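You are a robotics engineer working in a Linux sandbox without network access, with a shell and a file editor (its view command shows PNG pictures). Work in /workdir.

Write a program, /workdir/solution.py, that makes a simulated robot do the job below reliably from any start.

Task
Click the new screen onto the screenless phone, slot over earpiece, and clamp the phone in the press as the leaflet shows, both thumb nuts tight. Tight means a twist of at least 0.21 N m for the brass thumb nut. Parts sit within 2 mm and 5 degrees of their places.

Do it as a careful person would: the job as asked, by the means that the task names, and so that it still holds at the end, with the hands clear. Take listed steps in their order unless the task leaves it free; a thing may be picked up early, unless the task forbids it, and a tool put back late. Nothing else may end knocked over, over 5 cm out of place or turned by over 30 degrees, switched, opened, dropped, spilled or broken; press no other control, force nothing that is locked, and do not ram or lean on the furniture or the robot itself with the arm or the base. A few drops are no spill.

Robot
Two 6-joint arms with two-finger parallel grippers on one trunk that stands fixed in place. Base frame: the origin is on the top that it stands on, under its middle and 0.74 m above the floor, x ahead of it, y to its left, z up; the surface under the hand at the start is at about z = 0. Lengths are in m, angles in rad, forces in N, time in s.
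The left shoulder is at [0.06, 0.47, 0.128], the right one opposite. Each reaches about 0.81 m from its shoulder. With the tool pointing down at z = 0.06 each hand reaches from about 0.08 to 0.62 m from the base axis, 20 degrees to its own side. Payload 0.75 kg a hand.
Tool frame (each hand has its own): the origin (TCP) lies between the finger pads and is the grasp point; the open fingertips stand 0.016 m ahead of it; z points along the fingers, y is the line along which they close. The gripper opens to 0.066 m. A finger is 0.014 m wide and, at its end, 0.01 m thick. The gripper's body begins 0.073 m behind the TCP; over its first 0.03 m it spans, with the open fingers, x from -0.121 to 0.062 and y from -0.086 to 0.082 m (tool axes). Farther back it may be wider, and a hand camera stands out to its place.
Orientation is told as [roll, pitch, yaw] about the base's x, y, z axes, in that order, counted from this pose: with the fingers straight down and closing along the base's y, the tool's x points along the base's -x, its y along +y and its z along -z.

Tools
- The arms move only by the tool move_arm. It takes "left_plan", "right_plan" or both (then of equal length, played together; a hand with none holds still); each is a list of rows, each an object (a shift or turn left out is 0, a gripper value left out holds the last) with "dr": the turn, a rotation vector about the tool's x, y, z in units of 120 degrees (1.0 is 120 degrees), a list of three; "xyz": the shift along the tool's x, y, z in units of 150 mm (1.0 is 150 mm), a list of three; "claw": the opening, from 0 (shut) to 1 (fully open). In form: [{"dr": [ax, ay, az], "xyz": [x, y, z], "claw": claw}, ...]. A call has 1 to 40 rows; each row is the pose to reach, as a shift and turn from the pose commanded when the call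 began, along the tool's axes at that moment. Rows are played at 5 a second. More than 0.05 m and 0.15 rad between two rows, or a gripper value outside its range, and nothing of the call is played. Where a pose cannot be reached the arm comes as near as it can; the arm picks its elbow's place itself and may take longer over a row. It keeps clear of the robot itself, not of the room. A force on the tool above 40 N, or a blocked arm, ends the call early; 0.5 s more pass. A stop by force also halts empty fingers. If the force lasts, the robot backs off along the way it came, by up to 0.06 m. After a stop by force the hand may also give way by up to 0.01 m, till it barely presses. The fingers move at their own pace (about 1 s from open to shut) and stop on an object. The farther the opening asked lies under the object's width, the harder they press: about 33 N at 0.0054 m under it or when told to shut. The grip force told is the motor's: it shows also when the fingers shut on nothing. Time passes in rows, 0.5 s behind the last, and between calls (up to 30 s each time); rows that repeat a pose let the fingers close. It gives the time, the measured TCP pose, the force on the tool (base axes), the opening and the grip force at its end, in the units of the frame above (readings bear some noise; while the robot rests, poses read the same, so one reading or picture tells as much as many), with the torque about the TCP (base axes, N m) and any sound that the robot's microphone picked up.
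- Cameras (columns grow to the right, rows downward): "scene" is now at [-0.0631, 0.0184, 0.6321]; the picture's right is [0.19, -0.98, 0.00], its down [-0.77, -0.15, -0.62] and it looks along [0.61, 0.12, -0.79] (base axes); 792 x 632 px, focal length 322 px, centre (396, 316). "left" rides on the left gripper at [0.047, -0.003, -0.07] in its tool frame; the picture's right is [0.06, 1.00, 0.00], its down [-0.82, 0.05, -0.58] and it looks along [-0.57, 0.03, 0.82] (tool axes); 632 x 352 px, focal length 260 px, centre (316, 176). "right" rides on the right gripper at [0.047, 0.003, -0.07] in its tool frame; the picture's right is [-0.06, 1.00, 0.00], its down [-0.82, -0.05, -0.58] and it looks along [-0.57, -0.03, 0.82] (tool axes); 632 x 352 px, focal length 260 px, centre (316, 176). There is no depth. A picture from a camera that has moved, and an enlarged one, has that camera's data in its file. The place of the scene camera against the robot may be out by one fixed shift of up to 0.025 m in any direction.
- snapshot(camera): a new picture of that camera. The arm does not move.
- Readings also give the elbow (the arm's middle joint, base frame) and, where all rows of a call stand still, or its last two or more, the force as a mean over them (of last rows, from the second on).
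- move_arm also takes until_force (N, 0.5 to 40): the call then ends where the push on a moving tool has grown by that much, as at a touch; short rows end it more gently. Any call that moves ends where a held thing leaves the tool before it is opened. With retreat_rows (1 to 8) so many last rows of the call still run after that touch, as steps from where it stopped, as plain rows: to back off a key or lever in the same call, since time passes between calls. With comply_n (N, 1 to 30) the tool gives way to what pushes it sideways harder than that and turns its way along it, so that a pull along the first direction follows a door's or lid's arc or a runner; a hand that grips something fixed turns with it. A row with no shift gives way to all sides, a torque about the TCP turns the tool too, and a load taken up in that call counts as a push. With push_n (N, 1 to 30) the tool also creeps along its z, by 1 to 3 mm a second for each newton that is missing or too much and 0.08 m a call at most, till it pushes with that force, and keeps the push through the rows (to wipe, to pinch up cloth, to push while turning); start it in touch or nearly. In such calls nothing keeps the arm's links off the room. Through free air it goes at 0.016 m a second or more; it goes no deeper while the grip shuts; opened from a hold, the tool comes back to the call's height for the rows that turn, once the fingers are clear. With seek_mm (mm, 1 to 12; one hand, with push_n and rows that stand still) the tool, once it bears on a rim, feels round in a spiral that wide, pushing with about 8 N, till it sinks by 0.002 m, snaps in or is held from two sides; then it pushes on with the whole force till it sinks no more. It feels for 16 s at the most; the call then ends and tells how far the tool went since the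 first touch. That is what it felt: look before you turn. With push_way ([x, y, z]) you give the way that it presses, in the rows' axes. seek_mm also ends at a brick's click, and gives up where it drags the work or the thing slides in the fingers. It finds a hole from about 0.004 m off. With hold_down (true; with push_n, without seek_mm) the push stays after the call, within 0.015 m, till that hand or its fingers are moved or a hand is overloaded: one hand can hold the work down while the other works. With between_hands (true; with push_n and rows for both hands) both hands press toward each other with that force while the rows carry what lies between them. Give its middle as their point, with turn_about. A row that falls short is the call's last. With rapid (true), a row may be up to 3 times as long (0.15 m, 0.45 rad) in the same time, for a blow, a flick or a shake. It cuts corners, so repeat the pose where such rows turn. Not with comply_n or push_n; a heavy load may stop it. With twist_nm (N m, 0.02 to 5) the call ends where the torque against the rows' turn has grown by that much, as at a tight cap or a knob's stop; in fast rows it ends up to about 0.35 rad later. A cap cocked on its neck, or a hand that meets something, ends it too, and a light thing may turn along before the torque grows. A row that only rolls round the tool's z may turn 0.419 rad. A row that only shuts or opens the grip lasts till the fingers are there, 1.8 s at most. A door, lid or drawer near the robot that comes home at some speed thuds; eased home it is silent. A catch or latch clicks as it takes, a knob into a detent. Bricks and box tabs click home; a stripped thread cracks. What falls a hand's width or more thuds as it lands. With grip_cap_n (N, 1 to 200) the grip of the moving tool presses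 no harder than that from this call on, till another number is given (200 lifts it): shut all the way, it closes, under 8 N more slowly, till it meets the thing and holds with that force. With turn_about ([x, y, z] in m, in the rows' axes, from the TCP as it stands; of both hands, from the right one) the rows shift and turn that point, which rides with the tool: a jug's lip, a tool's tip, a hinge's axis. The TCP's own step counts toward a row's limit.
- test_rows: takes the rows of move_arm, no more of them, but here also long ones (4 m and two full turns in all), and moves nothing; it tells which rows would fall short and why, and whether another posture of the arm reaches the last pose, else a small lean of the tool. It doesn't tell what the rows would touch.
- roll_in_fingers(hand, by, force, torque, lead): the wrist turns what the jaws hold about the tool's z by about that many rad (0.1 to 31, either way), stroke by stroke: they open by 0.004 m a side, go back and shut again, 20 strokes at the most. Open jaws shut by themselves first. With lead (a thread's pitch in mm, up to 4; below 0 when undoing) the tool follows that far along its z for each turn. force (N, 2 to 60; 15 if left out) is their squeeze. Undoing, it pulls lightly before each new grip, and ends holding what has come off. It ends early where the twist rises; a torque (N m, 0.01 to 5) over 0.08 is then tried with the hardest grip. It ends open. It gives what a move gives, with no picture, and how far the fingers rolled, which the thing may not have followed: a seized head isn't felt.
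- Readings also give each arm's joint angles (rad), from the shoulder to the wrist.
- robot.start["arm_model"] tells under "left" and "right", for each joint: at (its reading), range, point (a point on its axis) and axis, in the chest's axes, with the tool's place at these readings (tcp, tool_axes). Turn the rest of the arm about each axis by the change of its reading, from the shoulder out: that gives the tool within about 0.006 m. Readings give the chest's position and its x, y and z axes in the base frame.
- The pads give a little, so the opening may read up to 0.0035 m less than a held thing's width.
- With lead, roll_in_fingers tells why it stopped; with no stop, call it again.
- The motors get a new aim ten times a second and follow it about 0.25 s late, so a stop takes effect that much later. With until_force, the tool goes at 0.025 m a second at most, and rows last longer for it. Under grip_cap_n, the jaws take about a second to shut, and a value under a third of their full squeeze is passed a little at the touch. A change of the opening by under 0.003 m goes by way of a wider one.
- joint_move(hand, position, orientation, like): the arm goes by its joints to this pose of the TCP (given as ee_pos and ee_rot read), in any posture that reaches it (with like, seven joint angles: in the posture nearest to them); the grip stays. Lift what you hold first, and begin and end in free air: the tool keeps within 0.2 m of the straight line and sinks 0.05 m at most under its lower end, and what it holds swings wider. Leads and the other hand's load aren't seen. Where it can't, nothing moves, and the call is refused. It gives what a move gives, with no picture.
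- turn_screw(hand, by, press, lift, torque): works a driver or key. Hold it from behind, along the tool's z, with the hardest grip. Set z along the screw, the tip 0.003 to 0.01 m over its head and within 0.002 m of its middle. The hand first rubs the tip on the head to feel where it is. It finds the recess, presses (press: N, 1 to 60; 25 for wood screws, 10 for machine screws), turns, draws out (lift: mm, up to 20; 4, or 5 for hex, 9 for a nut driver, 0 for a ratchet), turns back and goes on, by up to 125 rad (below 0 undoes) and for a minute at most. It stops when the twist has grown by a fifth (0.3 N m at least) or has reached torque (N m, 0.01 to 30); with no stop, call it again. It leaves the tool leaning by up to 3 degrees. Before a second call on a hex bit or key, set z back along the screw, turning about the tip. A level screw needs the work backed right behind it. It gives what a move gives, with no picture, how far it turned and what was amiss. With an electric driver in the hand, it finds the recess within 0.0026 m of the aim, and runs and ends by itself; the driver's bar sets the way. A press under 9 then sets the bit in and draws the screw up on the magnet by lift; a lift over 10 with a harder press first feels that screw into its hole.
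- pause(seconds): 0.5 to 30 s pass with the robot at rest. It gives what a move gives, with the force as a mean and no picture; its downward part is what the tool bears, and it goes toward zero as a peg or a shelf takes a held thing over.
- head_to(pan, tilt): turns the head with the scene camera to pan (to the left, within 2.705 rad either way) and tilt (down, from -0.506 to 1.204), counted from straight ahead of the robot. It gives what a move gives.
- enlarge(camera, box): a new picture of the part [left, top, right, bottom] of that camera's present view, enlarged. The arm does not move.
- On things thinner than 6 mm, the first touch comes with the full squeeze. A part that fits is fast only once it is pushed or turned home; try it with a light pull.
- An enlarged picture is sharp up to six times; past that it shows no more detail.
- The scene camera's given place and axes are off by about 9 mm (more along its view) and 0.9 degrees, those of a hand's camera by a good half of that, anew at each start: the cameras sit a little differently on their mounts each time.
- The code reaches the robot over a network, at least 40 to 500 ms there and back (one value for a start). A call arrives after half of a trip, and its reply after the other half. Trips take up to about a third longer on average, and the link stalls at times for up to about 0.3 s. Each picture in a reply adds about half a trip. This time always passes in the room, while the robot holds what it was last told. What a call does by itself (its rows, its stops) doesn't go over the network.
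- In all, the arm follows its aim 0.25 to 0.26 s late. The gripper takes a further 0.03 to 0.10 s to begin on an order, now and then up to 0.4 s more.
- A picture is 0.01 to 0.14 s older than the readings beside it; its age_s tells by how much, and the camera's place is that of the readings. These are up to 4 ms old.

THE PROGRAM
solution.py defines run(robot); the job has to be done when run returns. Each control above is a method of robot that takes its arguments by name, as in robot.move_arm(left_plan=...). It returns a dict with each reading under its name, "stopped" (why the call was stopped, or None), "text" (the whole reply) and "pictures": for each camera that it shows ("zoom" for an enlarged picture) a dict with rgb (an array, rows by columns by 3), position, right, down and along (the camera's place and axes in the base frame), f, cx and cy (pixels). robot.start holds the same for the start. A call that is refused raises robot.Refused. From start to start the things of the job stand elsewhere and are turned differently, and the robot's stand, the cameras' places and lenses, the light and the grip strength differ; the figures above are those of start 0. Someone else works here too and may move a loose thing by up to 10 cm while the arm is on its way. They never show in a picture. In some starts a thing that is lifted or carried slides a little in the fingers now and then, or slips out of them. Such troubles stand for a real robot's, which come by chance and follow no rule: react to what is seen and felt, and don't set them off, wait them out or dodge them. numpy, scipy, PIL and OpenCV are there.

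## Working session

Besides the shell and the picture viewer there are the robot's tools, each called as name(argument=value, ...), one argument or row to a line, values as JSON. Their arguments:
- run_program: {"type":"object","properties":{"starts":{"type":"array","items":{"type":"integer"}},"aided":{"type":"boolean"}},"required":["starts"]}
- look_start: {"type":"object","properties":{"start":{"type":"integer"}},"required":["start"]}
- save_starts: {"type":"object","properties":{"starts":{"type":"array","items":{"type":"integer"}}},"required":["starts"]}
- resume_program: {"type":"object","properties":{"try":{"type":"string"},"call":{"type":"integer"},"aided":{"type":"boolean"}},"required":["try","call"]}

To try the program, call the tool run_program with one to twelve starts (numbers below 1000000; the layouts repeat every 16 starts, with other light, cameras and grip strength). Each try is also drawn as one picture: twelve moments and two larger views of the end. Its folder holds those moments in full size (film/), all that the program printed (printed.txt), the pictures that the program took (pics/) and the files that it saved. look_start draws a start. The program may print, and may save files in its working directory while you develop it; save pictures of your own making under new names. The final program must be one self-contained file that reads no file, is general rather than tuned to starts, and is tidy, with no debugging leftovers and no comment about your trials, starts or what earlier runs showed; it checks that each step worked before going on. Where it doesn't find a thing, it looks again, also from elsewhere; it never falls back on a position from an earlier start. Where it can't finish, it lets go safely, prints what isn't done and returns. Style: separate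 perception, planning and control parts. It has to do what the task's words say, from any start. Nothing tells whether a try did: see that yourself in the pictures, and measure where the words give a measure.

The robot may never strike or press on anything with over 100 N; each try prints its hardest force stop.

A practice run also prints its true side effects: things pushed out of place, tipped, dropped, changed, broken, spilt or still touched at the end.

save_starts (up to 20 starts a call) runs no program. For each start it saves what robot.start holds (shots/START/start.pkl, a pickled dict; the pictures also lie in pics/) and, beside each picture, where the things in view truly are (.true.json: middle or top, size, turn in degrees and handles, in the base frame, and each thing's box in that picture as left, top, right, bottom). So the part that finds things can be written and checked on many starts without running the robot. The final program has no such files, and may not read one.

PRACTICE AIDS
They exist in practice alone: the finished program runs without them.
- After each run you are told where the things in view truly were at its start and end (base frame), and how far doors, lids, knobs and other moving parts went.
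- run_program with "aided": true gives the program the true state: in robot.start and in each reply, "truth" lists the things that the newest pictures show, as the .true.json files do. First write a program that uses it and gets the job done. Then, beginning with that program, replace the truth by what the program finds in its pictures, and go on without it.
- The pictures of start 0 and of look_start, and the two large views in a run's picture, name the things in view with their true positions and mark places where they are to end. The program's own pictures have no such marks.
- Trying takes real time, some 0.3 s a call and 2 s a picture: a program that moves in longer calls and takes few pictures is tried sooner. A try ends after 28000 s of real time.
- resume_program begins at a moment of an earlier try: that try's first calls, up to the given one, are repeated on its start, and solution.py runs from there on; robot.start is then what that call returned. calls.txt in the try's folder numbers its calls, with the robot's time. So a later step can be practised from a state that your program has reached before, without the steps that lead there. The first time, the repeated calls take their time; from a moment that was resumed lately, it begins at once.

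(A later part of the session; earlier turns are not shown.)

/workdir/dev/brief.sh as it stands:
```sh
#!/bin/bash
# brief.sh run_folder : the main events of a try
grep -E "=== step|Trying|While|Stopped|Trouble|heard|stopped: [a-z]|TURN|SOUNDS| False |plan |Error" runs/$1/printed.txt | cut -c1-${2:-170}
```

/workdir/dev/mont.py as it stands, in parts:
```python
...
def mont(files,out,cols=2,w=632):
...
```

```bash
cd /workdir; dev/brief.sh 031_start4 150 | head -50; echo; dev/brief.sh 031_start6 190 | head -70
```

```text
[  0    1s] === step 0 look at the bench
[ 16  119s] === step 1 put the mould on the studs
[ 16  119s] plan mould (np.float64(0.9), 'left', 'grasp', '(4.0 0.0 15.3 | 0.0 0.0 0.0)', 'goal', '(323.7 164.8 14.0 | 0.0 0.0 -89.7)')
[ 40  228s] === step 2 lay the phone in the mould
[ 40  228s] plan phone (np.float64(3.67), 'left', 'grasp', '(-19.4 0.0 13.6 | 0.0 -30.0 0.0)', 'goal', '(322.7 164.8 22.0 | 0.0 0.0 -89.6)')
[ 65  345s] === step 3 lay the screen on the phone
[ 65  345s] plan screen (np.float64(3.31), 'left', 'grasp', '(-18.1 0.0 11.5 | 0.0 -25.0 0.0)', 'goal', '(323.7 165.4 28.5 | 0.0 0.0 -89.4)')
[ 83  416s] === step 4 click the screen on
[ 88  436s]     move_arm stopped: None ['heard: snap']
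[ 91  445s] === step 5 lay the pad on
[ 91  445s] plan pad (np.float64(0.59), 'left', 'grasp', '(4.0 0.0 12.3 | 0.0 0.0 0.0)', 'goal', '(323.7 164.8 29.5 | 0.0 0.0 -89.7)')
[114  520s] === step 6 lay the plate on
[114  520s] plan plate (np.float64(1.1), 'left', 'grasp', '(4.0 0.0 13.3 | 0.0 0.0 0.0)', 'goal', '(323.7 164.8 37.5 | 0.0 0.0 -89.7)')
[138  608s] === step 7 run the nuts down
[138  610s] plan nut (np.float64(0.7), 'left', 'grasp', '(0.0 0.0 17.8 | 0.0 0.0 0.0)', 'goal', '(323.2 248.8 55.3 | 0.0 0.0 -44.7)')
[138  610s] plan nut (np.float64(2.76), 'left', 'grasp', '(4.1 0.0 17.5 | 0.0 15.0 0.0)', 'goal', '(324.1 80.8 55.3 | 0.0 0.0 -59.7)')
[138  611s] plan nut (np.float64(0.7), 'left', 'grasp', '(0.0 0.0 17.8 | 0.0 0.0 0.0)', 'goal', '(324.1 80.8 55.3 | 0.0 0.0 -59.7)')
[138  611s] plan nut (np.float64(2.77), 'left', 'grasp', '(4.1 0.0 17.5 | 0.0 15.0 0.0)', 'goal', '(323.2 248.8 55.3 | 0.0 0.0 -44.7)')
[138  613s] plan nut (np.float64(0.7), 'left', 'grasp', '(0.0 0.0 17.8 | 0.0 0.0 0.0)', 'goal', '(324.1 80.8 55.3 | 0.0 0.0 -59.7)')
[192  787s] plan nut (np.float64(2.92), 'left', 'grasp', '(4.1 0.0 17.5 | 0.0 15.0 0.0)', 'goal', '(323.2 248.8 55.3 | 0.0 0.0 -44.7)')
[242  976s] === step 8 tighten the nuts
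[248  991s] TURN 1 (0.8, False) 0.09 z 47.85
[257 1011s] TURN 0 (0.8, False) 0.10 z 47.85
[273 1048s] TURN 1 (0.8, False) 0.37 z 47.85
[292 1089s] TURN 0 (0.8, False) 0.32 z 47.85
[299 1105s] TURN 1 (0.8, False) 0.37 z 47.85
SOUNDS ['snap'] calls 302 real 1111

[  0    1s] === step 0 look at the bench
[ 13  122s] === step 1 put the mould on the studs
[ 13  124s] plan mould (np.float64(2.92), 'left', 'grasp', '(-9.4 0.0 16.0 | 0.0 -5.0 0.0)', 'goal', '(323.1 10.9 14.0 | 0.0 0.0 -90.2)')
[ 37  227s] === step 2 lay the phone in the mould
[ 37  227s] plan phone (np.float64(1.02), 'right', 'grasp', '(-1.2 0.0 12.6 | 0.0 -10.0 180.0)', 'goal', '(322.8 10.7 22.0 | 0.0 0.0 -90.2)')
[ 64  372s] === step 3 lay the screen on the phone
[ 64  372s] plan screen (np.float64(1.1), 'right', 'grasp', '(-1.2 0.0 10.6 | 0.0 -10.0 180.0)', 'goal', '(323.1 10.4 28.5 | 0.0 0.0 -90.4)')
[ 71  401s]     move_arm stopped: stopped in row 19 (right hand): the held thing left the tool; the commanded pose is now the measured one ['stopped in row 19 (right hand): the held thing le
Trying again: the right arm was stopped in row 19 (right hand): the held thing left the tool.
[ 77  440s] plan screen (np.float64(6.31), 'right', 'grasp', '(3.1 -0.0 17.5 | 0.0 -25.0 180.0)', 'goal', '(323.1 10.4 28.5 | 0.0 0.0 -90.4)')
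Trying again: the fingers missed the screen.
[ 97  542s] plan screen (np.float64(25.47), 'right', 'grasp', '(3.1 -0.0 17.5 | 0.0 -25.0 180.0)', 'goal', '(323.1 10.4 28.5 | 0.0 0.0 -90.4)')
Trying again: the fingers missed the screen.
[122  658s] plan screen (np.float64(25.63), 'left', 'grasp', '(-3.1 0.0 17.5 | 0.0 -25.0 0.0)', 'goal', '(323.1 10.4 28.5 | 0.0 0.0 -90.4)')
Trying again: the fingers missed the screen.
[147  741s] plan screen (np.float64(25.8), 'left', 'grasp', '(-30.2 0.0 17.0 | 0.0 -15.0 0.0)', 'goal', '(323.1 10.4 28.5 | 0.0 0.0 -90.4)')
[161  779s]     move_arm stopped: stopped in row 1 (left hand): the force on the tool passed its limit at 40 N (the readings are from after the stop); the commanded pose is now the measured 
Trying again: the left arm was stopped in row 1 (left hand): the force on the tool passed its limit at 40 N (the readings are from after the stop).
[167  809s] plan screen (np.float64(25.68), 'right', 'grasp', '(3.1 -0.0 17.5 | 0.0 -25.0 180.0)', 'goal', '(323.1 10.4 28.5 | 0.0 0.0 -90.4)')
Trying again: the fingers missed the screen.
[186  875s] plan screen (np.float64(25.39), 'left', 'grasp', '(-3.1 0.0 17.5 | 0.0 -25.0 0.0)', 'goal', '(323.1 10.4 28.5 | 0.0 0.0 -90.4)')
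[197  908s]     move_arm stopped: stopped in row 3 (left hand): the force on the tool passed its limit at 40 N (the readings are from after the stop); the commanded pose is now the measured 
Trying again: the left arm was stopped in row 3 (left hand): the force on the tool passed its limit at 40 N (the readings are from after the stop).
[203  935s] plan screen (np.float64(25.93), 'right', 'grasp', '(18.1 -0.0 17.5 | 0.0 -25.0 180.0)', 'goal', '(323.1 10.4 28.5 | 0.0 0.0 -90.4)')
[213  964s]     move_arm stopped: stopped in row 5 (right hand): the force on the tool passed its limit at 44 N (the readings are from after the stop); the commanded pose is now the measured
Trying again: the right arm was stopped in row 5 (right hand): the force on the tool passed its limit at 44 N (the readings are from after the stop).
[219  991s] plan screen (np.float64(26.14), 'left', 'grasp', '(11.9 0.0 17.5 | 0.0 -25.0 0.0)', 'goal', '(323.1 10.4 28.5 | 0.0 0.0 -90.4)')
[222 1008s]     move_arm stopped: stopped in row 5 (left hand): the force on the tool passed its limit at 40 N (the readings are from after the stop); the commanded pose is now the measured 
Trying again: the left arm was stopped in row 5 (left hand): the force on the tool passed its limit at 40 N (the readings are from after the stop).
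[228 1038s] plan screen (np.float64(26.13), 'right', 'grasp', '(-11.9 -0.0 17.5 | 0.0 -25.0 180.0)', 'goal', '(323.1 10.4 28.5 | 0.0 0.0 -90.4)')
[242 1071s]     move_arm stopped: stopped in row 1 (right hand): the force on the tool passed its limit at 40 N (the readings are from after the stop); the commanded pose is now the measured
Trying again: the right arm was stopped in row 1 (right hand): the force on the tool passed its limit at 40 N (the readings are from after the stop).
    _say('=== step', k, name); step(); _save(job, k + 1)
    raise Trouble('the %s does not come to its place' % part.name)
<run_path>.Trouble: the screen does not come to its place
SOUNDS [] calls 247 real 1083
```

View /workdir/runs/031_start6/film.png

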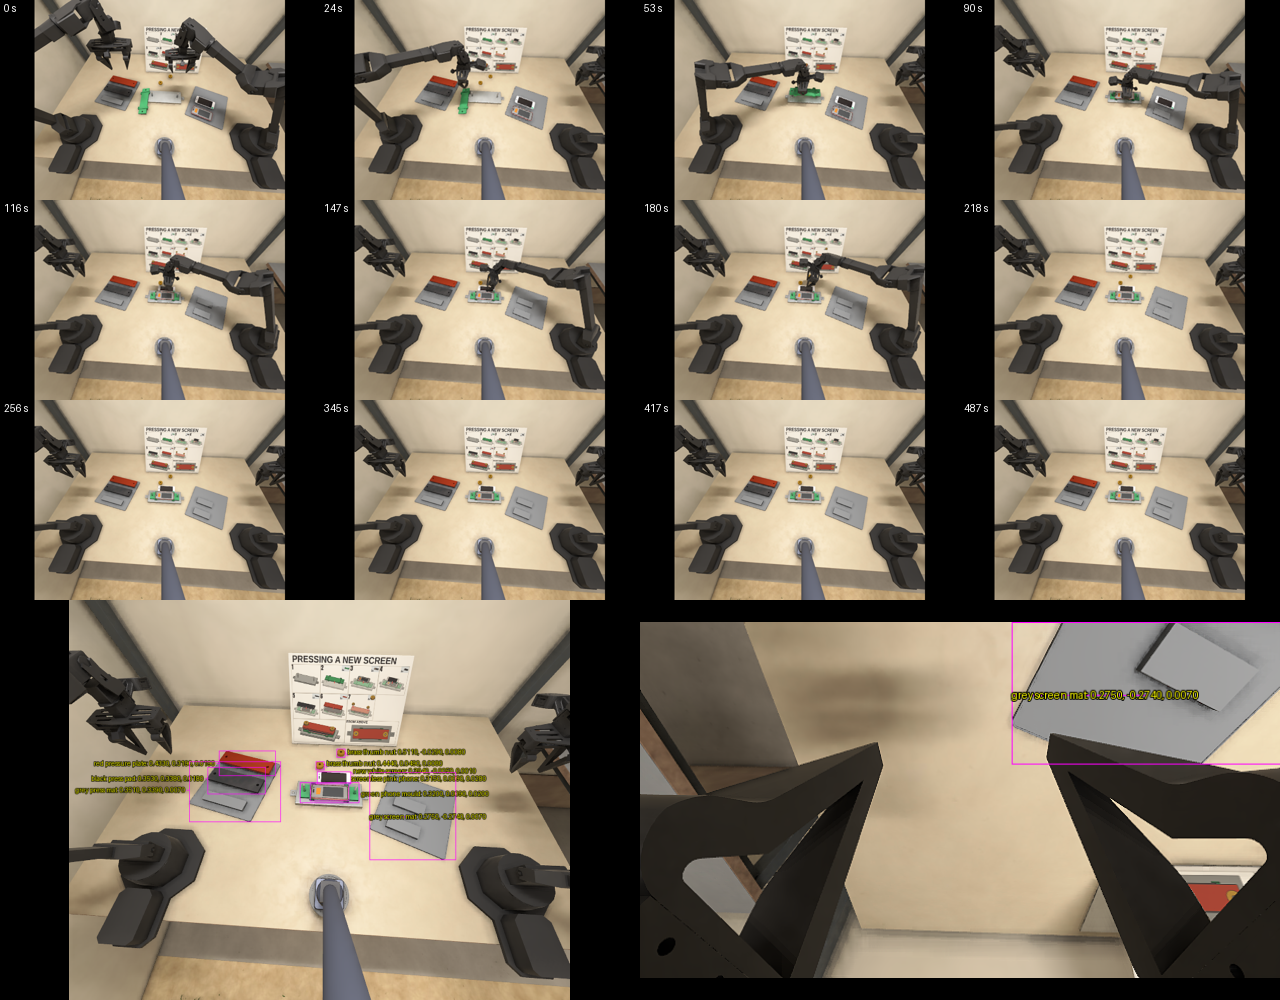

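```bash
cd /workdir; awk '/=== step 3/{f=1} f' runs/031_start6/printed.txt | head -48 | cut -c1-230; ls runs/031_start6 | head -60
```

```text
[ 64  372s] === step 3 lay the screen on the phone
[ 64  372s] plan screen (np.float64(1.1), 'right', 'grasp', '(-1.2 0.0 10.6 | 0.0 -10.0 180.0)', 'goal', '(323.1 10.4 28.5 | 0.0 0.0 -90.4)')
[ 65  376s]     r travel 17 rows; at (294.8 -252.4 86.1 | 0.4 -10.3 67.9) lag [-2.1  3.9 -5.7  0.8 -1.1 -4.1] F [1.8, 2.5, 0.6] Tz 0.04 gap 65.6
[ 66  379s] part screen True {} hand moved (-1.39 1.23 -2.45 | -0.17 0.35 -0.15) err (-4.52 -0.71 0.89 | 0.89 1.16 -4.61)
[ 66  379s]        c.screen:0.99/101
[ 66  379s]        tip in part [-2.59 -0.29 57.45]
[ 67  381s]     r go 6 rows; at (294.2 -253.7 41.6 | 0.5 -10.1 67.6) lag [-3.4  1.4 -4.  -0.8  3.6  0.8] F [1.2, -0.4, -0.4] Tz -0.02 gap 65.6
[ 68  391s] part screen True {} hand moved (-0.54 0.56 0.03 | 0.03 -0.07 -0.02) err (-4.91 0.56 1.29 | 0.73 0.96 -4.82)
[ 68  391s]        c.screen:1.00/108
[ 68  391s]        tip in part [-0.69  0.76 10.38]
[ 69  393s]     r go 6 rows; at (292.7 -252.9 25.2 | 0.6 -10.0 67.9) lag [ 1.2  3.1 -2.7 -1.1  2.9  0.2] F [-1.1, -1.6, -0.6] Tz -0.05 gap 65.6
[ 70  394s]     r grip/pick 1 rows; at (293.6 -252.9 25.3 | 0.4 -10.2 67.7) lag [-0.2  2.5 -1.7 -0.9 -2.3  2.4] F [-0.1, 0.8, 0.0] Tz -0.01 gap 55.3
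[ 71  401s]     move_arm stopped: stopped in row 19 (right hand): the held thing left the tool; the commanded pose is now the measured one ['stopped in row 19 (right hand): the held thing left the tool; the commanded pose is now t
Trying again: the right arm was stopped in row 19 (right hand): the held thing left the tool.
[ 73  408s]     r grip/back_out 1 rows; at (370.5 4.9 75.6 | 0.4 -9.0 89.4) lag [-0.4  0.1  0.4 -0.2  2.7 -0.3] F [0.6, 0.7, -1.2] Tz 0.0 gap 66.1
[ 74  414s]     r travel 27 rows; at (297.4 -470.7 219.9 | -0.2 0.0 -0.0) lag [-0.1 -8.3  7.  -3.   1.9  0.3] F [-0.1, -0.5, 1.8] Tz 0.0 gap 66.1
[ 77  437s] find screen True (392.7 -1.5 8.6 | -14.8 -0.1 -91.9) f.screen:1.00/156
[ 77  440s] plan screen (np.float64(6.31), 'right', 'grasp', '(3.1 -0.0 17.5 | 0.0 -25.0 180.0)', 'goal', '(323.1 10.4 28.5 | 0.0 0.0 -90.4)')
[ 78  448s]     r travel 24 rows; at (395.8 -4.2 85.1 | 16.1 -23.9 81.4) lag [ 3.5 -2.   4.1 -3.4 -3.6  2.3] F [3.8, 3.2, 0.5] Tz 0.02 gap 66.1
[ 79  460s] part screen True {} hand moved (0.61 1.70 0.13 | 0.12 0.10 -0.24) err (-0.35 -0.47 6.51 | 0.90 1.58 -4.05)
[ 79  460s]        c.screen:1.00/94
[ 79  460s]        tip in part [  0.2  -18.09  58.37]
[ 80  462s]     r go 6 rows; at (400.1 -5.3 34.4 | 15.8 -23.9 81.5) lag [ 0.3 -1.3  1.9 -5.9 -3.  -0.8] F [4.3, 3.8, 0.5] Tz 0.07 gap 66.1
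[ 81  466s] part screen True {} hand moved (-0.18 0.46 -0.15 | -0.14 0.05 0.04) err (-0.39 0.56 6.35 | 0.64 1.63 -4.15)
[ 81  466s]        c.screen:0.99/111
[ 81  466s]        tip in part [ 0.55  0.28 11.07]
[ 82  467s]     r go 4 rows; at (399.8 -5.0 28.1 | 16.0 -24.0 81.1) lag [-2.6 -0.2 -9.7 -5.8  5.2  7.2] F [-1.5, -2.0, 4.2] Tz -0.17 gap 65.4
[ 83  469s]     r nudge 3 rows; at (399.3 -5.2 28.2 | 15.9 -24.1 81.5) lag [-0.3 -1.5 -7.3 -5.5 -0.3 -0.6] F [0.6, 0.7, 0.5] Tz 0.04 gap 66.1
[ 84  470s]     r nudge 3 rows; at (399.9 -5.2 28.4 | 16.4 -24.6 81.1) lag [-3.7  0.  -8.6  2.3  3.  -2.3] F [2.4, 1.7, 5.2] Tz 0.0 gap 65.4
[ 85  471s]     r nudge 3 rows; at (399.1 -5.0 27.6 | 15.1 -23.8 81.9) lag [-2.7 -2.6 -0.6  0.7 -4.2 -5. ] F [1.9, 0.6, 3.4] Tz -0.02 gap 66.2
[ 86  477s]     r grip/pick 1 rows; at (398.5 -5.3 27.5 | 15.2 -23.5 82.0) lag [-1.5 -1.8 -2.6 -2.1  0.7 -2.2] F [-0.5, -0.6, 0.2] Tz -0.05 gap 0.0
Trying again: the fingers missed the screen.
[ 87  478s]     r grip/back_out 1 rows; at (397.7 -5.2 27.8 | 15.3 -23.5 81.7) lag [-0.6 -4.2  1.1 -0.8 -0.9  2.9] F [-2.4, -2.2, 2.4] Tz -0.12 gap 65.7
[ 88  484s]     r travel 26 rows; at (296.9 -470.6 220.4 | 0.1 -0.0 -0.4) lag [ -4.5 -10.4   7.    2.4   3.2   2.9] F [-1.4, 0.2, -0.5] Tz 0.01 gap 66.1
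[ 97  539s] find screen True (398.3 -0.2 1.4 | -6.8 -0.3 -90.6) f.screen:0.91/131
[ 97  542s] plan screen (np.float64(25.47), 'right', 'grasp', '(3.1 -0.0 17.5 | 0.0 -25.0 180.0)', 'goal', '(323.1 10.4 28.5 | 0.0 0.0 -90.4)')
[ 98  553s]     r travel 25 rows; at (398.5 -4.1 77.1 | 7.6 -24.4 86.4) lag [ 1.3 -2.8 10.2  0.1 -3.  -3.6] F [-0.4, -0.8, -0.6] Tz 0.03 gap 66.1
[ 99  558s] part screen True {} hand moved (-1.67 -10.18 -1.09 | -5.48 0.94 3.01) err (-3.35 -9.63 5.02 | -4.72 2.63 -1.12)
[ 99  558s]        c.screen:1.00/93
[ 99  558s]        tip in part [ 0.44 -0.3  60.93]
[100  561s]     r go 7 rows; at (404.4 -5.2 33.2 | 7.5 -24.6 86.2) lag [-6.4 -7.3 -4.2 -2.5 10.7  0.5] F [-3.9, -4.3, 1.1] Tz 0.08 gap 66.1
[101  565s] part screen True {} hand moved (0.95 4.87 0.44 | -0.65 -0.33 0.03) err (-2.77 -3.67 4.80 | -5.33 2.06 -1.41)
[101  565s]        c.screen:1.00/111
[101  565s]        tip in part [ 2.57 -2.74 15.47]
[102  568s]     r nudge 3 rows; at (400.7 -4.3 33.2 | 7.8 -25.4 86.4) lag [-0.2 -8.5 -0.4  5.   6.9 -4.7] F [-3.6, -6.4, 8.1] Tz 0.17 gap 66.1
[103  569s]     r nudge 3 rows; at (402.3 -3.3 33.5 | 7.4 -25.7 86.3) lag [ 0.2 -9.3 -0.2 -1.3 -0.9  2.5] F [-1.1, 0.3, 1.8] Tz 0.05 gap 66.1
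[104  571s]     r nudge 3 rows; at (402.4 -3.3 33.2 | 7.7 -25.6 86.1) lag [-0.7 -6.4 -5.   0.6  6.   2.3] F [-0.8, -0.9, 4.1] Tz 0.12 gap 66.1
[105  572s]     r nudge 3 rows; at (402.4 -3.3 33.1 | 7.7 -25.5 85.8) lag [ 0.5 -8.4 -1.4 -2.6  1.5  9.8] F [-3.9, -5.8, 5.6] Tz 0.1 gap 66.1
calls.txt
film
film.png
fit_005_find.jpg
fit_006_find.jpg
fit_007_find.jpg
fit_008_find.jpg
fit_009_find.jpg
fit_010_find.jpg
fit_011_find.jpg
fit_013_align.jpg
fit_015_part.jpg
fit_017_part.jpg
fit_025_stack.jpg
fit_029_stack.jpg
fit_032_stack.jpg
fit_037_stack.jpg
fit_041_part.jpg
fit_043_part.jpg
fit_048_stack.jpg
fit_051_stack.jpg
fit_057_stack.jpg
fit_060_stack.jpg
fit_064_stack.jpg
fit_066_part.jpg
fit_068_part.jpg
fit_077_find.jpg
fit_079_part.jpg
fit_081_part.jpg
fit_097_find.jpg
fit_099_part.jpg
fit_101_part.jpg
fit_122_find.jpg
fit_124_part.jpg
fit_126_part.jpg
fit_147_find.jpg
fit_149_part.jpg
fit_151_part.jpg
fit_167_find.jpg
fit_169_part.jpg
fit_171_part.jpg
fit_186_find.jpg
fit_188_part.jpg
fit_190_part.jpg
fit_203_find.jpg
fit_205_part.jpg
fit_207_part.jpg
fit_219_find.jpg
fit_221_part.jpg
fit_228_find.jpg
fit_230_part.jpg
fit_232_part.jpg
log.pkl
pics
printed.txt
solution.py
state_1.pkl
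state_2.pkl
state_3.pkl
```

```bash
cd /workdir; awk '/=== step 2/{f=1} /=== step 5/{f=0} f' runs/031_start4/printed.txt | cut -c1-210 | grep -v nudge
```

```text
[ 40  228s] === step 2 lay the phone in the mould
[ 40  228s] plan phone (np.float64(3.67), 'left', 'grasp', '(-19.4 0.0 13.6 | 0.0 -30.0 0.0)', 'goal', '(322.7 164.8 22.0 | 0.0 0.0 -89.6)')
[ 41  233s]     l travel 19 rows; at (206.5 -145.5 85.5 | -0.8 -29.5 -62.9) lag [ 1.1  3.8 -2.5 -1.5 -5.4  2.4] F [-0.6, -1.1, -1.1] Tz -0.03 gap 66.3
[ 42  248s] part phone True {} hand moved (-0.12 1.49 1.04 | 0.51 -0.08 -0.38) err (2.78 9.92 -0.82 | 2.49 1.13 -5.50)
[ 42  248s]        c.phone:0.95/134
[ 42  248s]        tip in part [-13.86  -0.25  56.12]
[ 43  250s]     l go 5 rows; at (206.9 -145.6 43.1 | -0.8 -29.3 -62.7) lag [ 0.9  5.2 -8.5 -0.4  2.3  4. ] F [0.8, -3.2, 0.4] Tz 0.02 gap 66.3
[ 44  254s] part phone True {} hand moved (-0.26 -0.43 0.06 | 0.15 0.04 -0.07) err (2.66 10.39 -0.70 | 2.36 1.19 -5.82)
[ 44  254s]        c.phone:0.95/183
[ 44  254s]        tip in part [-13.55  -1.27  14.66]
[ 46  258s]     l go 6 rows; at (207.6 -143.4 25.2 | -0.6 -29.3 -62.8) lag [-0.3  0.   4.7 -6.5 -4.1  6.8] F [-0.1, -2.3, 0.0] Tz 0.02 gap 66.3
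[ 48  264s]     l grip/pick 1 rows; at (207.4 -146.7 27.0 | -1.0 -30.3 -63.0) lag [-0.5 -0.9  1.3  4.3 -8.5 -6.3] F [1.0, -4.0, -0.3] Tz 0.02 gap 58.7
[ 49  275s]     l travel 29 rows; at (368.0 181.8 90.6 | 0.0 -31.0 -89.9) lag [-0.6 -0.5 -1.4 -3.3 -2.3  0.5] F [-0.2, 0.5, -1.0] Tz 0.07 gap 58.7
[ 51  290s] stack phone True {} hand moved (2.86 0.93 0.29 | 0.71 0.03 -0.29) err (1.99 8.12 -7.51 | 0.73 -2.64 -5.77)
[ 51  290s]        c.press:0.71/28 c.mould:1.00/15 c.phone:0.88/217 f.press:0.88/245 f.mould:0.99/216 f.phone:0.96/131
[ 51  290s]        part moved (1.27 -0.73 0.38 | 0.06 -0.35 -0.09) in press (1.3 -44.8 75.1 | -0.1 -0.4 179.9) in hand (8.4 0.1 -21.1 | 0.4 30.7 0.2)
[ 52  297s]     l go 10 rows; at (323.5 183.2 43.7 | -0.0 -30.6 -89.6) lag [ 0.5 -1.1  1.7 -3.3 -6.9  2.5] F [-0.7, 1.2, -1.3] Tz 0.04 gap 58.7
[ 55  310s] stack phone True {} hand moved (0.25 -0.16 -0.02 | -0.09 -0.16 0.15) err (2.33 8.77 -7.23 | 0.05 -2.23 -6.02)
[ 55  310s]        c.press:0.60/57 c.phone:0.90/216 f.press:0.89/153 f.mould:0.97/107 f.phone:1.00/147
[ 55  310s]        part moved (-0.02 0.02 0.01 | -0.23 0.03 0.02) in press (-0.1 0.1 30.0 | 0.6 -0.3 -179.8) in hand (8.4 0.1 -21.1 | 0.2 30.7 0.2)
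[ 56  314s]     l sink 5 rows; at (323.0 183.4 38.3 | -0.5 -30.3 -89.2) lag [ 1.3 -7.6 -1.3 -5.4 -3.2  7.8] F [-0.3, 1.1, 0.7] Tz -0.08 gap 58.7
[ 58  322s] stack phone True {} hand moved (-0.06 0.06 0.15 | -0.15 -0.05 0.22) err (2.33 8.76 -7.06 | -0.07 -2.27 -5.82)
[ 58  322s]        c.press:0.82/84 c.mould:0.61/32 c.phone:0.93/217 f.press:0.90/150 f.mould:0.97/97 f.phone:1.00/145
[ 58  322s]        part moved (0.01 -0.01 -0.11 | -0.10 0.37 -0.05) in press (0.6 0.5 23.9 | 0.1 0.6 -179.8) in hand (8.3 0.1 -21.2 | 0.1 31.1 0.1)
[ 59  326s]     l sink 5 rows; at (323.8 182.8 37.1 | -0.2 -30.2 -89.5) lag [ 0.6 -1.8 -3.4 -2.  -1.6  1.4] F [-0.4, 0.4, -0.1] Tz 0.0 gap 58.7
[ 61  336s] stack phone True {} hand moved (0.48 -0.41 -0.14 | -0.07 -0.09 -0.08) err (2.82 8.30 -7.18 | -0.14 -2.35 -5.91)
[ 61  336s]        c.press:0.78/89 c.mould:0.64/39 c.phone:0.94/215 f.press:0.87/150 f.mould:1.00/94 f.phone:1.00/145
[ 61  336s]        part moved (0.00 0.00 0.07 | -0.12 -0.20 0.01) in press (0.7 0.1 22.8 | 0.0 0.4 -179.6) in hand (8.4 0.1 -21.1 | -0.0 30.9 0.1)
[ 62  338s]     l grip/let_go 1 rows; at (323.5 183.3 37.1 | -0.1 -30.3 -89.5) lag [ 0.4 -1.8 -3.7 -2.1 -1.3 -0.2] F [-0.8, 0.4, -1.2] Tz 0.03 gap 65.7
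[ 63  340s]     l go 5 rows; at (323.6 184.1 72.9 | 0.1 -30.3 -89.6) lag [-1.  -3.9  2.1 -2.4 -0.9  1. ] F [-1.9, -0.2, 0.0] Tz -0.02 gap 65.7
[ 65  345s] stack phone True {} hand moved (-0.09 0.27 0.15 | -0.09 -0.13 0.15) err (1.91 7.84 -6.93 | 0.16 -2.60 -5.64)
[ 65  345s]        c.press:0.90/96 c.mould:0.91/52 c.phone:0.98/157 f.press:0.87/158 f.mould:0.99/128 f.phone:0.99/161
[ 65  345s]        part moved (0.00 0.01 0.06 | -0.67 -0.54 -0.05) in press (0.7 0.1 21.9 | -0.6 -0.1 -179.7) in hand (-9.7 -0.5 -53.1 | -1.0 30.5 0.2)
[ 65  345s] === saved state 3 at call 65
[ 65  345s] === step 3 lay the screen on the phone
[ 65  345s] plan screen (np.float64(3.31), 'left', 'grasp', '(-18.1 0.0 11.5 | 0.0 -25.0 0.0)', 'goal', '(323.7 165.4 28.5 | 0.0 0.0 -89.4)')
[ 66  352s]     l travel 27 rows; at (282.9 -106.3 86.7 | -0.4 -24.3 -63.1) lag [ 0.6  4.8 -7.5 -5.4  2.9  2.3] F [2.3, -4.3, 0.4] Tz 0.02 gap 65.7
[ 67  356s] part screen True {} hand moved (-1.54 -0.77 -2.92 | 0.14 0.93 -0.13) err (1.30 7.76 -4.58 | 2.93 1.56 -5.22)
[ 67  356s]        c.screen:1.00/101
[ 67  356s]        tip in part [-14.84  -1.01  58.42]
[ 68  359s]     l go 6 rows; at (281.4 -105.3 41.4 | -0.8 -24.0 -63.4) lag [ -0.4   0.7   1.8   7.1   0.6 -10.8] F [-0.1, 0.3, -0.3] Tz -0.01 gap 65.7
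[ 69  360s] part screen True {} hand moved (1.54 -0.55 -0.88 | 0.06 -0.58 -0.13) err (3.11 8.24 -5.16 | 2.61 0.75 -5.80)
[ 69  360s]        c.screen:1.00/141
[ 69  360s]        tip in part [-17.41  -1.3   10.07]
[ 70  362s]     l go 5 rows; at (280.9 -104.9 27.1 | -0.8 -24.3 -63.2) lag [ 0.  -4.4  8.6  5.9 -5.3 -7.3] F [-0.7, 3.2, -0.7] Tz -0.01 gap 65.7
[ 71  364s]     l grip/pick 1 rows; at (281.7 -104.7 27.0 | -0.7 -24.3 -62.9) lag [ 0.  -4.3  8.7  0.2 -5.8  1.2] F [-0.7, 0.6, 0.3] Tz 0.01 gap 55.5
[ 72  372s]     l travel 21 rows; at (368.9 185.7 87.6 | 0.1 -25.2 -89.5) lag [-3.8 -2.4  3.5  2.5 -1.5 -8.4] F [-1.7, 1.9, -1.4] Tz 0.05 gap 55.5
[ 74  385s] stack screen True {} hand moved (0.09 0.07 0.47 | -0.32 -0.02 0.35) err (2.01 6.36 -6.31 | 0.53 -2.61 -5.23)
[ 74  385s]        c.press:0.80/47 c.phone:0.91/42 c.screen:0.88/144 f.press:0.85/245 f.mould:0.98/171 f.phone:1.00/222 f.screen:0.94/93
[ 74  385s]        part moved (0.35 0.22 -0.02 | -0.07 -0.15 0.31) in press (1.4 -45.3 75.7 | 0.8 -0.4 -179.7) in hand (12.6 0.2 -18.6 | 0.1 24.9 0.3)
[ 75  391s]     l go 10 rows; at (323.2 184.7 51.4 | 0.0 -25.0 -89.8) lag [-0.4  0.4  1.4  2.4 -1.4 -4.7] F [-0.4, 0.7, -1.4] Tz 0.06 gap 55.5
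[ 78  401s] stack screen True {} hand moved (-0.58 -0.37 0.32 | -0.06 0.11 -0.10) err (2.03 6.52 -5.90 | 0.34 -2.18 -5.79)
[ 78  401s]        c.press:0.77/53 c.screen:0.86/144 f.press:0.89/140 f.mould:0.99/110 f.phone:0.50/62 f.screen:0.97/98
[ 78  401s]        part moved (-0.07 -0.05 -0.02 | 0.13 0.12 -0.10) in press (-0.0 -0.7 40.0 | 0.7 -0.1 -179.6) in hand (12.6 0.2 -18.6 | 0.2 25.0 0.2)
[ 79  404s]     l sink 5 rows; at (323.1 183.8 47.0 | -0.3 -24.6 -89.5) lag [ 1.3  2.1 -1.6  1.8  1.4 -2.1] F [-2.4, 2.2, -1.2] Tz 0.09 gap 55.5
[ 80  406s]     l grip/let_go 1 rows; at (323.9 183.6 47.2 | 0.1 -24.6 -89.7) lag [ 2.2  1.  -1.  -0.9 -4.2 -1.8] F [-0.3, 0.8, -0.4] Tz 0.0 gap 62.5
[ 81  408s]     l go 5 rows; at (324.7 183.5 83.5 | 0.5 -24.6 -90.0) lag [ 0.8 -2.8 -1.1 -4.8 -2.4  1.3] F [-1.0, 1.0, -1.8] Tz 0.04 gap 62.5
[ 83  416s] stack screen True {} hand moved (-0.03 0.08 0.16 | 0.04 -0.10 0.04) err (1.22 5.76 -5.69 | 0.64 -2.42 -5.51)
[ 83  416s]        c.press:0.87/107 c.mould:0.89/43 c.phone:0.85/33 c.screen:0.97/108 f.press:0.89/164 f.mould:0.99/130 f.phone:0.81/52 f.screen:0.94/121
[ 83  416s]        part moved (-0.38 0.32 0.24 | -0.23 -0.41 -0.04) in press (0.3 0.2 28.5 | -0.1 -0.1 -179.8) in hand (-6.1 -1.7 -57.3 | -0.7 24.8 0.3)
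[ 83  416s] === saved state 4 at call 83
[ 83  416s] === step 4 click the screen on
[ 84  422s]     l travel 19 rows; at (327.2 162.3 61.0 | 0.0 0.1 -59.3) lag [-3.8  2.9 -2.3 -0.5  0.9 -0.1] F [1.4, -1.5, -0.3] Tz -0.01 gap 0.1
[ 86  432s] stack screen True {} hand moved (0.13 -0.45 0.09 | 0.09 -0.01 -0.03) err (3.23 1.99 -2.33 | 3.49 -0.42 -4.83)
[ 86  432s]        c.press:1.00/15 c.phone:0.47/17 c.screen:0.92/41 f.press:0.90/214 f.mould:1.00/160 f.phone:0.58/43 f.screen:0.97/118
[ 86  432s]        part moved (0.06 -0.80 1.22 | -0.20 0.64 0.37) in press (0.2 1.0 29.8 | -0.3 0.5 -179.4) in hand (-4.3 -1.9 -30.9 | -0.5 0.7 -29.9)
[ 87  434s]     l go 3 rows; at (326.8 162.5 49.3 | 0.1 0.0 -59.4) lag [-2.7  0.6  0.2 -2.  -0.7  1.4] F [0.6, -0.2, 0.6] Tz -0.02 gap 0.1
[ 88  436s]     move_arm stopped: None ['heard: snap']
[ 88  436s]     l sink 5 rows; at (326.6 162.6 47.1 | -0.1 0.5 -59.4) lag [ -0.8 -29.1  -4.6   2.4   5.8  -2.3] F [-6.4, 7.0, 17.3] Tz 0.02 gap 0.1
[ 89  439s]     l go 6 rows; at (327.3 160.2 76.5 | -0.1 -0.2 -59.4) lag [-1.7  4.3 -6.7  1.5 -0.6 -0.9] F [1.6, 0.6, 0.1] Tz 0.04 gap 0.1
[ 91  445s] stack screen True {} hand moved (0.04 -0.02 0.02 | 0.00 0.01 0.03) err (3.18 1.78 -2.30 | 3.56 -0.43 -4.65)
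[ 91  445s]        c.press:1.00/17 c.phone:0.53/19 c.screen:0.82/44 f.press:0.87/228 f.mould:1.00/165 f.phone:0.73/48 f.screen:1.00/122
[ 91  445s]        part moved (0.19 0.13 -1.08 | -0.01 -0.11 -0.07) in press (0.0 0.9 28.7 | -0.3 0.4 -179.5) in hand (-6.2 -1.4 -47.6 | -0.7 0.7 -29.8)
[ 91  445s] === saved state 5 at call 91
```

```bash
cd /workdir; for f in runs/*/printed.txt; do grep -H -A8 "move_arm stopped: stopped.*left the tool" $f | grep -E "left the tool|find |back_out| at \(" | grep -v Trying | head -40 | cut -c1-175 | sed 's/runs\///; s/\/printed.txt//; s/move_arm stopped: //' | grep -v " travel " ; done | head -70; grep -n "^71 \|^ *71[ :.]" runs/031_start6/calls.txt | cut -c1-400
```

```text
017_start0:[236  162s]     stopped in row 3 (left hand): the held thing left the tool; the commanded pose is now the measured one ['stopped 
022_start0:[425  258s]     stopped in row 1 (right hand): the held thing left the tool; the commanded pose is now the measured one ['stopped
029_start1:[ 49  231s]     stopped in row 6 (right hand): the held thing left the tool; the commanded pose is now the measured one ['stopped
029_start1-[ 50  233s]     r grip/back_out 1 rows; at (272.3 -254.6 102.0 | -0.1 -5.0 86.3) lag [ -2.3 -11.2  -2.1  -5.3  -7.6   7. ] F [2.2, 1.6, -0.6] Tz -0
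029_start1-[ 54  254s] find phone True (268.1 -261.7 12.6 | -0.4 0.1 -93.5) f.phone:1.00/222
029_start1:[112  460s]     stopped in row 11 (right hand): the held thing left the tool; the commanded pose is now the measured one ['heard:
029_start1-While putting the phone back: the right arm was stopped in row 11 (right hand): the held thing left the tool; the commanded pose is now the measure
029_start1-[113  461s]     r grip/back_out 1 rows; at (313.1 -155.1 139.0 | -0.5 -15.2 88.7) lag [ -1.7 -11.4 -13.5   5.7   4.4  -2.7] F [-2.5, -2.2, -0.2] Tz
029_start1-[117  476s] find phone True (311.5 -147.0 17.6 | -0.2 3.1 -96.5) f.phone:0.97/222
029_start1:[177  698s]     stopped in row 16 (right hand): the held thing left the tool; the commanded pose is now the measured one ['heard:
029_start1-[178  700s]     r grip/back_out 1 rows; at (392.9 -115.7 124.9 | 0.6 -4.3 86.0) lag [ -1.  -20.   -6.5   1.5  -2.    1.6] F [4.0, 4.0, -0.3] Tz 0.0
029_start1-[182  730s] find screen True (394.5 -115.9 9.0 | -12.7 1.5 -83.8) f.screen:0.99/156
029_start1:[281 1116s]     stopped in row 8 (right hand): the held thing left the tool; the commanded pose is now the measured one ['stopped
029_start1-[282 1118s]     r grip/back_out 1 rows; at (126.6 -170.8 118.5 | 0.7 -0.0 80.7) lag [ -4.3 -15.9   3.5   9.1  -5.8  -7.1] F [0.6, 2.3, -0.7] Tz 0.0
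029_start1-[286 1141s] find nut True (74.9 -178.5 0.5 | -0.1 0.3 -0.0) f.nut:0.97/81
029_start2:[122  563s]     stopped in row 13 (left hand): the held thing left the tool; the commanded pose is now the measured one ['stopped
029_start2-[123  565s]     l grip/back_out 1 rows; at (363.3 7.8 116.1 | -0.1 -17.8 -96.9) lag [  4.5 -25.3   0.6   4.9  -5.7   1.9] F [5.3, -6.1, 0.9] Tz -0.
029_start2-[127  590s] find plate True (387.6 128.2 5.9 | 16.4 -0.1 74.4) f.plate:1.00/152
029_start3:[108  472s]     stopped in row 16 (left hand): the held thing left the tool; the commanded pose is now the measured one ['stopped
029_start3-[109  474s]     l grip/back_out 1 rows; at (366.5 168.8 102.8 | -1.7 0.7 -90.9) lag [ -0.4 -16.9  -9.6   4.3  14.6  -8.4] F [2.4, -2.0, 0.0] Tz -0.
029_start3-[113  500s] find pad True (338.0 183.5 27.7 | -0.0 -0.5 69.0) f.pad:1.00/136
029_start4:[ 79  381s]     stopped in row 5 (left hand): the held thing left the tool; the commanded pose is now the measured one ['stopped 
029_start4-[ 80  383s]     l grip/back_out 1 rows; at (347.0 168.2 93.3 | 0.1 -30.0 -89.5) lag [ -1.1 -11.7 -12.   -1.6  -0.5  -3.1] F [-2.8, 1.7, 0.9] Tz 0.0
029_start4-[ 91  461s] find screen True (326.6 160.6 26.6 | 7.4 5.2 -85.6) f.screen:0.14/156
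031_start6:[ 71  401s]     stopped in row 19 (right hand): the held thing left the tool; the commanded pose is now the measured one ['stoppe
031_start6-[ 73  408s]     r grip/back_out 1 rows; at (370.5 4.9 75.6 | 0.4 -9.0 89.4) lag [-0.4  0.1  0.4 -0.2  2.7 -0.3] F [0.6, 0.7, -1.2] Tz 0.0 gap 66.1
031_start6-[ 77  437s] find screen True (392.7 -1.5 8.6 | -14.8 -0.1 -91.9) f.screen:1.00/156
71:71 116.0 s move_arm
```

```bash
cd /workdir; cat dev/exp16.py; cat dev/util.py | head -60; cat dev/mont.py; ls runs/031_start6/pics | head -30; sed -n 68,76p runs/031_start6/calls.txt | cut -c1-300
```

```text
def experiment(job):
    b, h = job.bench, job.handler
    part = b.screen
    home = None
    for k in range(9):
        bite = -7 * MM
        try:
            if part not in b.known: h.locate(part)
            if home is None: home = part.world.copy()
            arm = job.arms[1]
            on = part.world[2, 3] > 10 * MM
            g = min((grasp_pose(part, y, 0, 0, bite if on else 0.5 * MM) for y in (0, np.pi)), key=lambda g: job.planner.reach_cost(arm, part.world @ g))
            move = Move(0, arm, part.world.copy(), g, home)
            old = HANDLING['screen']; HANDLING['screen'] = old._replace(bite=bite)
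            h.pick(part, move)
            def held(tag):
                v = arm.picture(); T = part.local.copy()
                f = Fit([(v, part)], {part: spread(4, 4, 5, 3)}, b.blockers()).search((5, 2.5, 1.2)).refine(); _draw(f, 'held')
                _say('HELD', k, tag, 'agree %.2f' % f.agreement(), 'moved', _d(between(T, part.local)), 'gap %.1f' % (arm.gap * 1e3))
            arm.travel(raised(shifted(arm.hand.world, (-0.12, 0.1, 0)), 40 * MM)); held('out')
            arm.travel(raised(home, 12 * MM) @ inv(part.local)); held('back')
            arm.go(raised(home, -1 * MM) @ inv(part.local), stride=4 * MM)
            h.let_go(arm, part)
        except Trouble as t:
            _say('TROUBLE', k, t, 'gap %.1f' % (arm.gap * 1e3), _p(arm.hand.world @ DOWN))
            arm.load = 0; arm.grip(0.066); b.forget(part)
import sys; sys.path.insert(0,'/workdir/dev')
import numpy as np, cv2, json, glob, os, pickle
from mont import mont
def load(path):
    path=path.replace('.png','')
    d=json.load(open(path+'.json')); d={k:(np.array(v) if isinstance(v,list) else v) for k,v in d.items()}
    d['rgb']=cv2.imread(path+'.png')[:,:,::-1].copy(); d['name']=path.split('/')[-3][:3]+'/'+os.path.basename(path)
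    return d
def pic(run,n):
    return load(glob.glob(f'/workdir/runs/{run:03d}_*/pics/{n:03d}_*.png')[0])
def srcs(*names):
    return ''.join(open(n).read() for n in names)
def campose(p):
    T=np.eye(4); R=np.c_[p['right'],p['down'],p['along']]; U,_,V=np.linalg.svd(R); T[:3,:3]=U@V; T[:3,3]=p['position']; return T
def draw(view,sights,scale=1,crop=None):
    im=np.clip(view.rgb[:,:,::-1],0,255).astype(np.uint8).copy()
    if scale!=1: im=cv2.resize(im,None,fx=scale,fy=scale,interpolation=cv2.INTER_CUBIC)
    for s in sights:
        if s.view is not view: continue
        good=(s.trust>0)&(np.abs(s.misses())<np.maximum(0.9,0.35*s.per_mm))
        for p,g in zip(s.pixels,good):
            q=(p+0.5)*scale-0.5
            cv2.circle(im,(int(q[0]*16),int(q[1]*16)),16,(255,255,0) if g else (255,0,255),-1,cv2.LINE_AA,4)
    return im
import sys,cv2,numpy as np,glob,os
def mont(files,out,cols=2,w=632):
    ims=[]
    for f in files:
        im=cv2.imread(f) if isinstance(f,str) else f
        s=w/im.shape[1]; im=cv2.resize(im,None,fx=s,fy=s,interpolation=cv2.INTER_AREA)[:,:w]
        if isinstance(f,str): cv2.putText(im,os.path.basename(f)[:-4],(5,18),0,0.55,(0,255,255),2)
        ims.append(im)
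    rows=[]
    for i in range(0,len(ims),cols):
        r=ims[i:i+cols]; h=max(x.shape[0] for x in r)
        o=np.zeros((h,w*cols,3),np.uint8)
        for j,x in enumerate(r): o[:x.shape[0],j*w:j*w+x.shape[1]]=x
        rows.append(o)
    cv2.imwrite(out,np.vstack(rows))
if __name__=='__main__':
    d,a,b=sys.argv[1],int(sys.argv[2]),int(sys.argv[3])
    fs=sorted(glob.glob(d+'/pics/*.png'))[a:b]
    mont(fs,sys.argv[4] if len(sys.argv)>4 else '/tmp/a.png',int(sys.argv[5]) if len(sys.argv)>5 else 2,int(sys.argv[6]) if len(sys.argv)>6 else 632)
000_left.json
000_left.png
000_right.json
000_right.png
000_scene.json
000_scene.png
003_scene.json
003_scene.png
004_zoom.json
004_zoom.png
005_zoom.json
005_zoom.png
006_zoom.json
006_zoom.png
007_zoom.json
007_zoom.png
009_zoom.json
009_zoom.png
010_zoom.json
010_zoom.png
012_zoom.json
012_zoom.png
013_zoom.json
013_zoom.png
016_left.json
016_left.png
019_left.json
019_left.png
021_left.json
021_left.png
68 107.9 s snapshot
69 109.9 s move_arm
70 111.4 s move_arm
71 116.0 s move_arm
72 116.8 s joint_move
73 118.3 s move_arm
74 124.9 s move_arm
75 125.7 s joint_move
76 125.8 s snapshot
```

```bash
cd /workdir; ls runs/031_start6/pics/*.png | sed 's/.*\///' | tr '\n' ' '; python3 -c "
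import sys; sys.path.insert(0,'dev')
from mont import mont
d='runs/031_start6/'
mont([d+'pics/003_scene.png',d+'fit_077_find.jpg',d+'fit_081_part.jpg',d+'fit_097_find.jpg',d+'fit_101_part.jpg',d+'fit_228_find.jpg'],'/tmp/a.png',2,790)"
```

```text
000_left.png 000_right.png 000_scene.png 003_scene.png 004_zoom.png 005_zoom.png 006_zoom.png 007_zoom.png 009_zoom.png 010_zoom.png 012_zoom.png 013_zoom.png 016_left.png 019_left.png 021_left.png 030_left.png 031_zoom.png 034_left.png 035_zoom.png 038_left.png 039_zoom.png 044_left.png 045_zoom.png 051_right.png 053_right.png 059_right.png 060_zoom.png 063_right.png 064_zoom.png 070_right.png 071_zoom.png 073_right.png 074_zoom.png 078_right.png 079_zoom.png 081_right.png 084_right.png 094_scene.png 095_zoom.png 098_right.png 100_right.png 111_scene.png 112_zoom.png 113_zoom.png 114_zoom.png 115_zoom.png 116_zoom.png 117_zoom.png 119_zoom.png 122_right.png 124_right.png 140_scene.png 141_zoom.png 142_zoom.png 143_zoom.png 144_zoom.png 145_zoom.png 146_zoom.png 147_zoom.png 151_left.png 153_left.png 169_scene.png 170_zoom.png 171_zoom.png 172_zoom.png 173_zoom.png 174_zoom.png 175_zoom.png 176_zoom.png 179_left.png 181_left.png 197_scene.png 198_zoom.png 201_right.png 203_right.png 218_scene.png 219_zoom.png 221_left.png 224_left.png 236_scene.png 237_zoom.png 239_right.png 241_right.png 253_scene.png 254_zoom.png 256_left.png 263_scene.png 264_zoom.png 266_right.png 268_right.png 
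```

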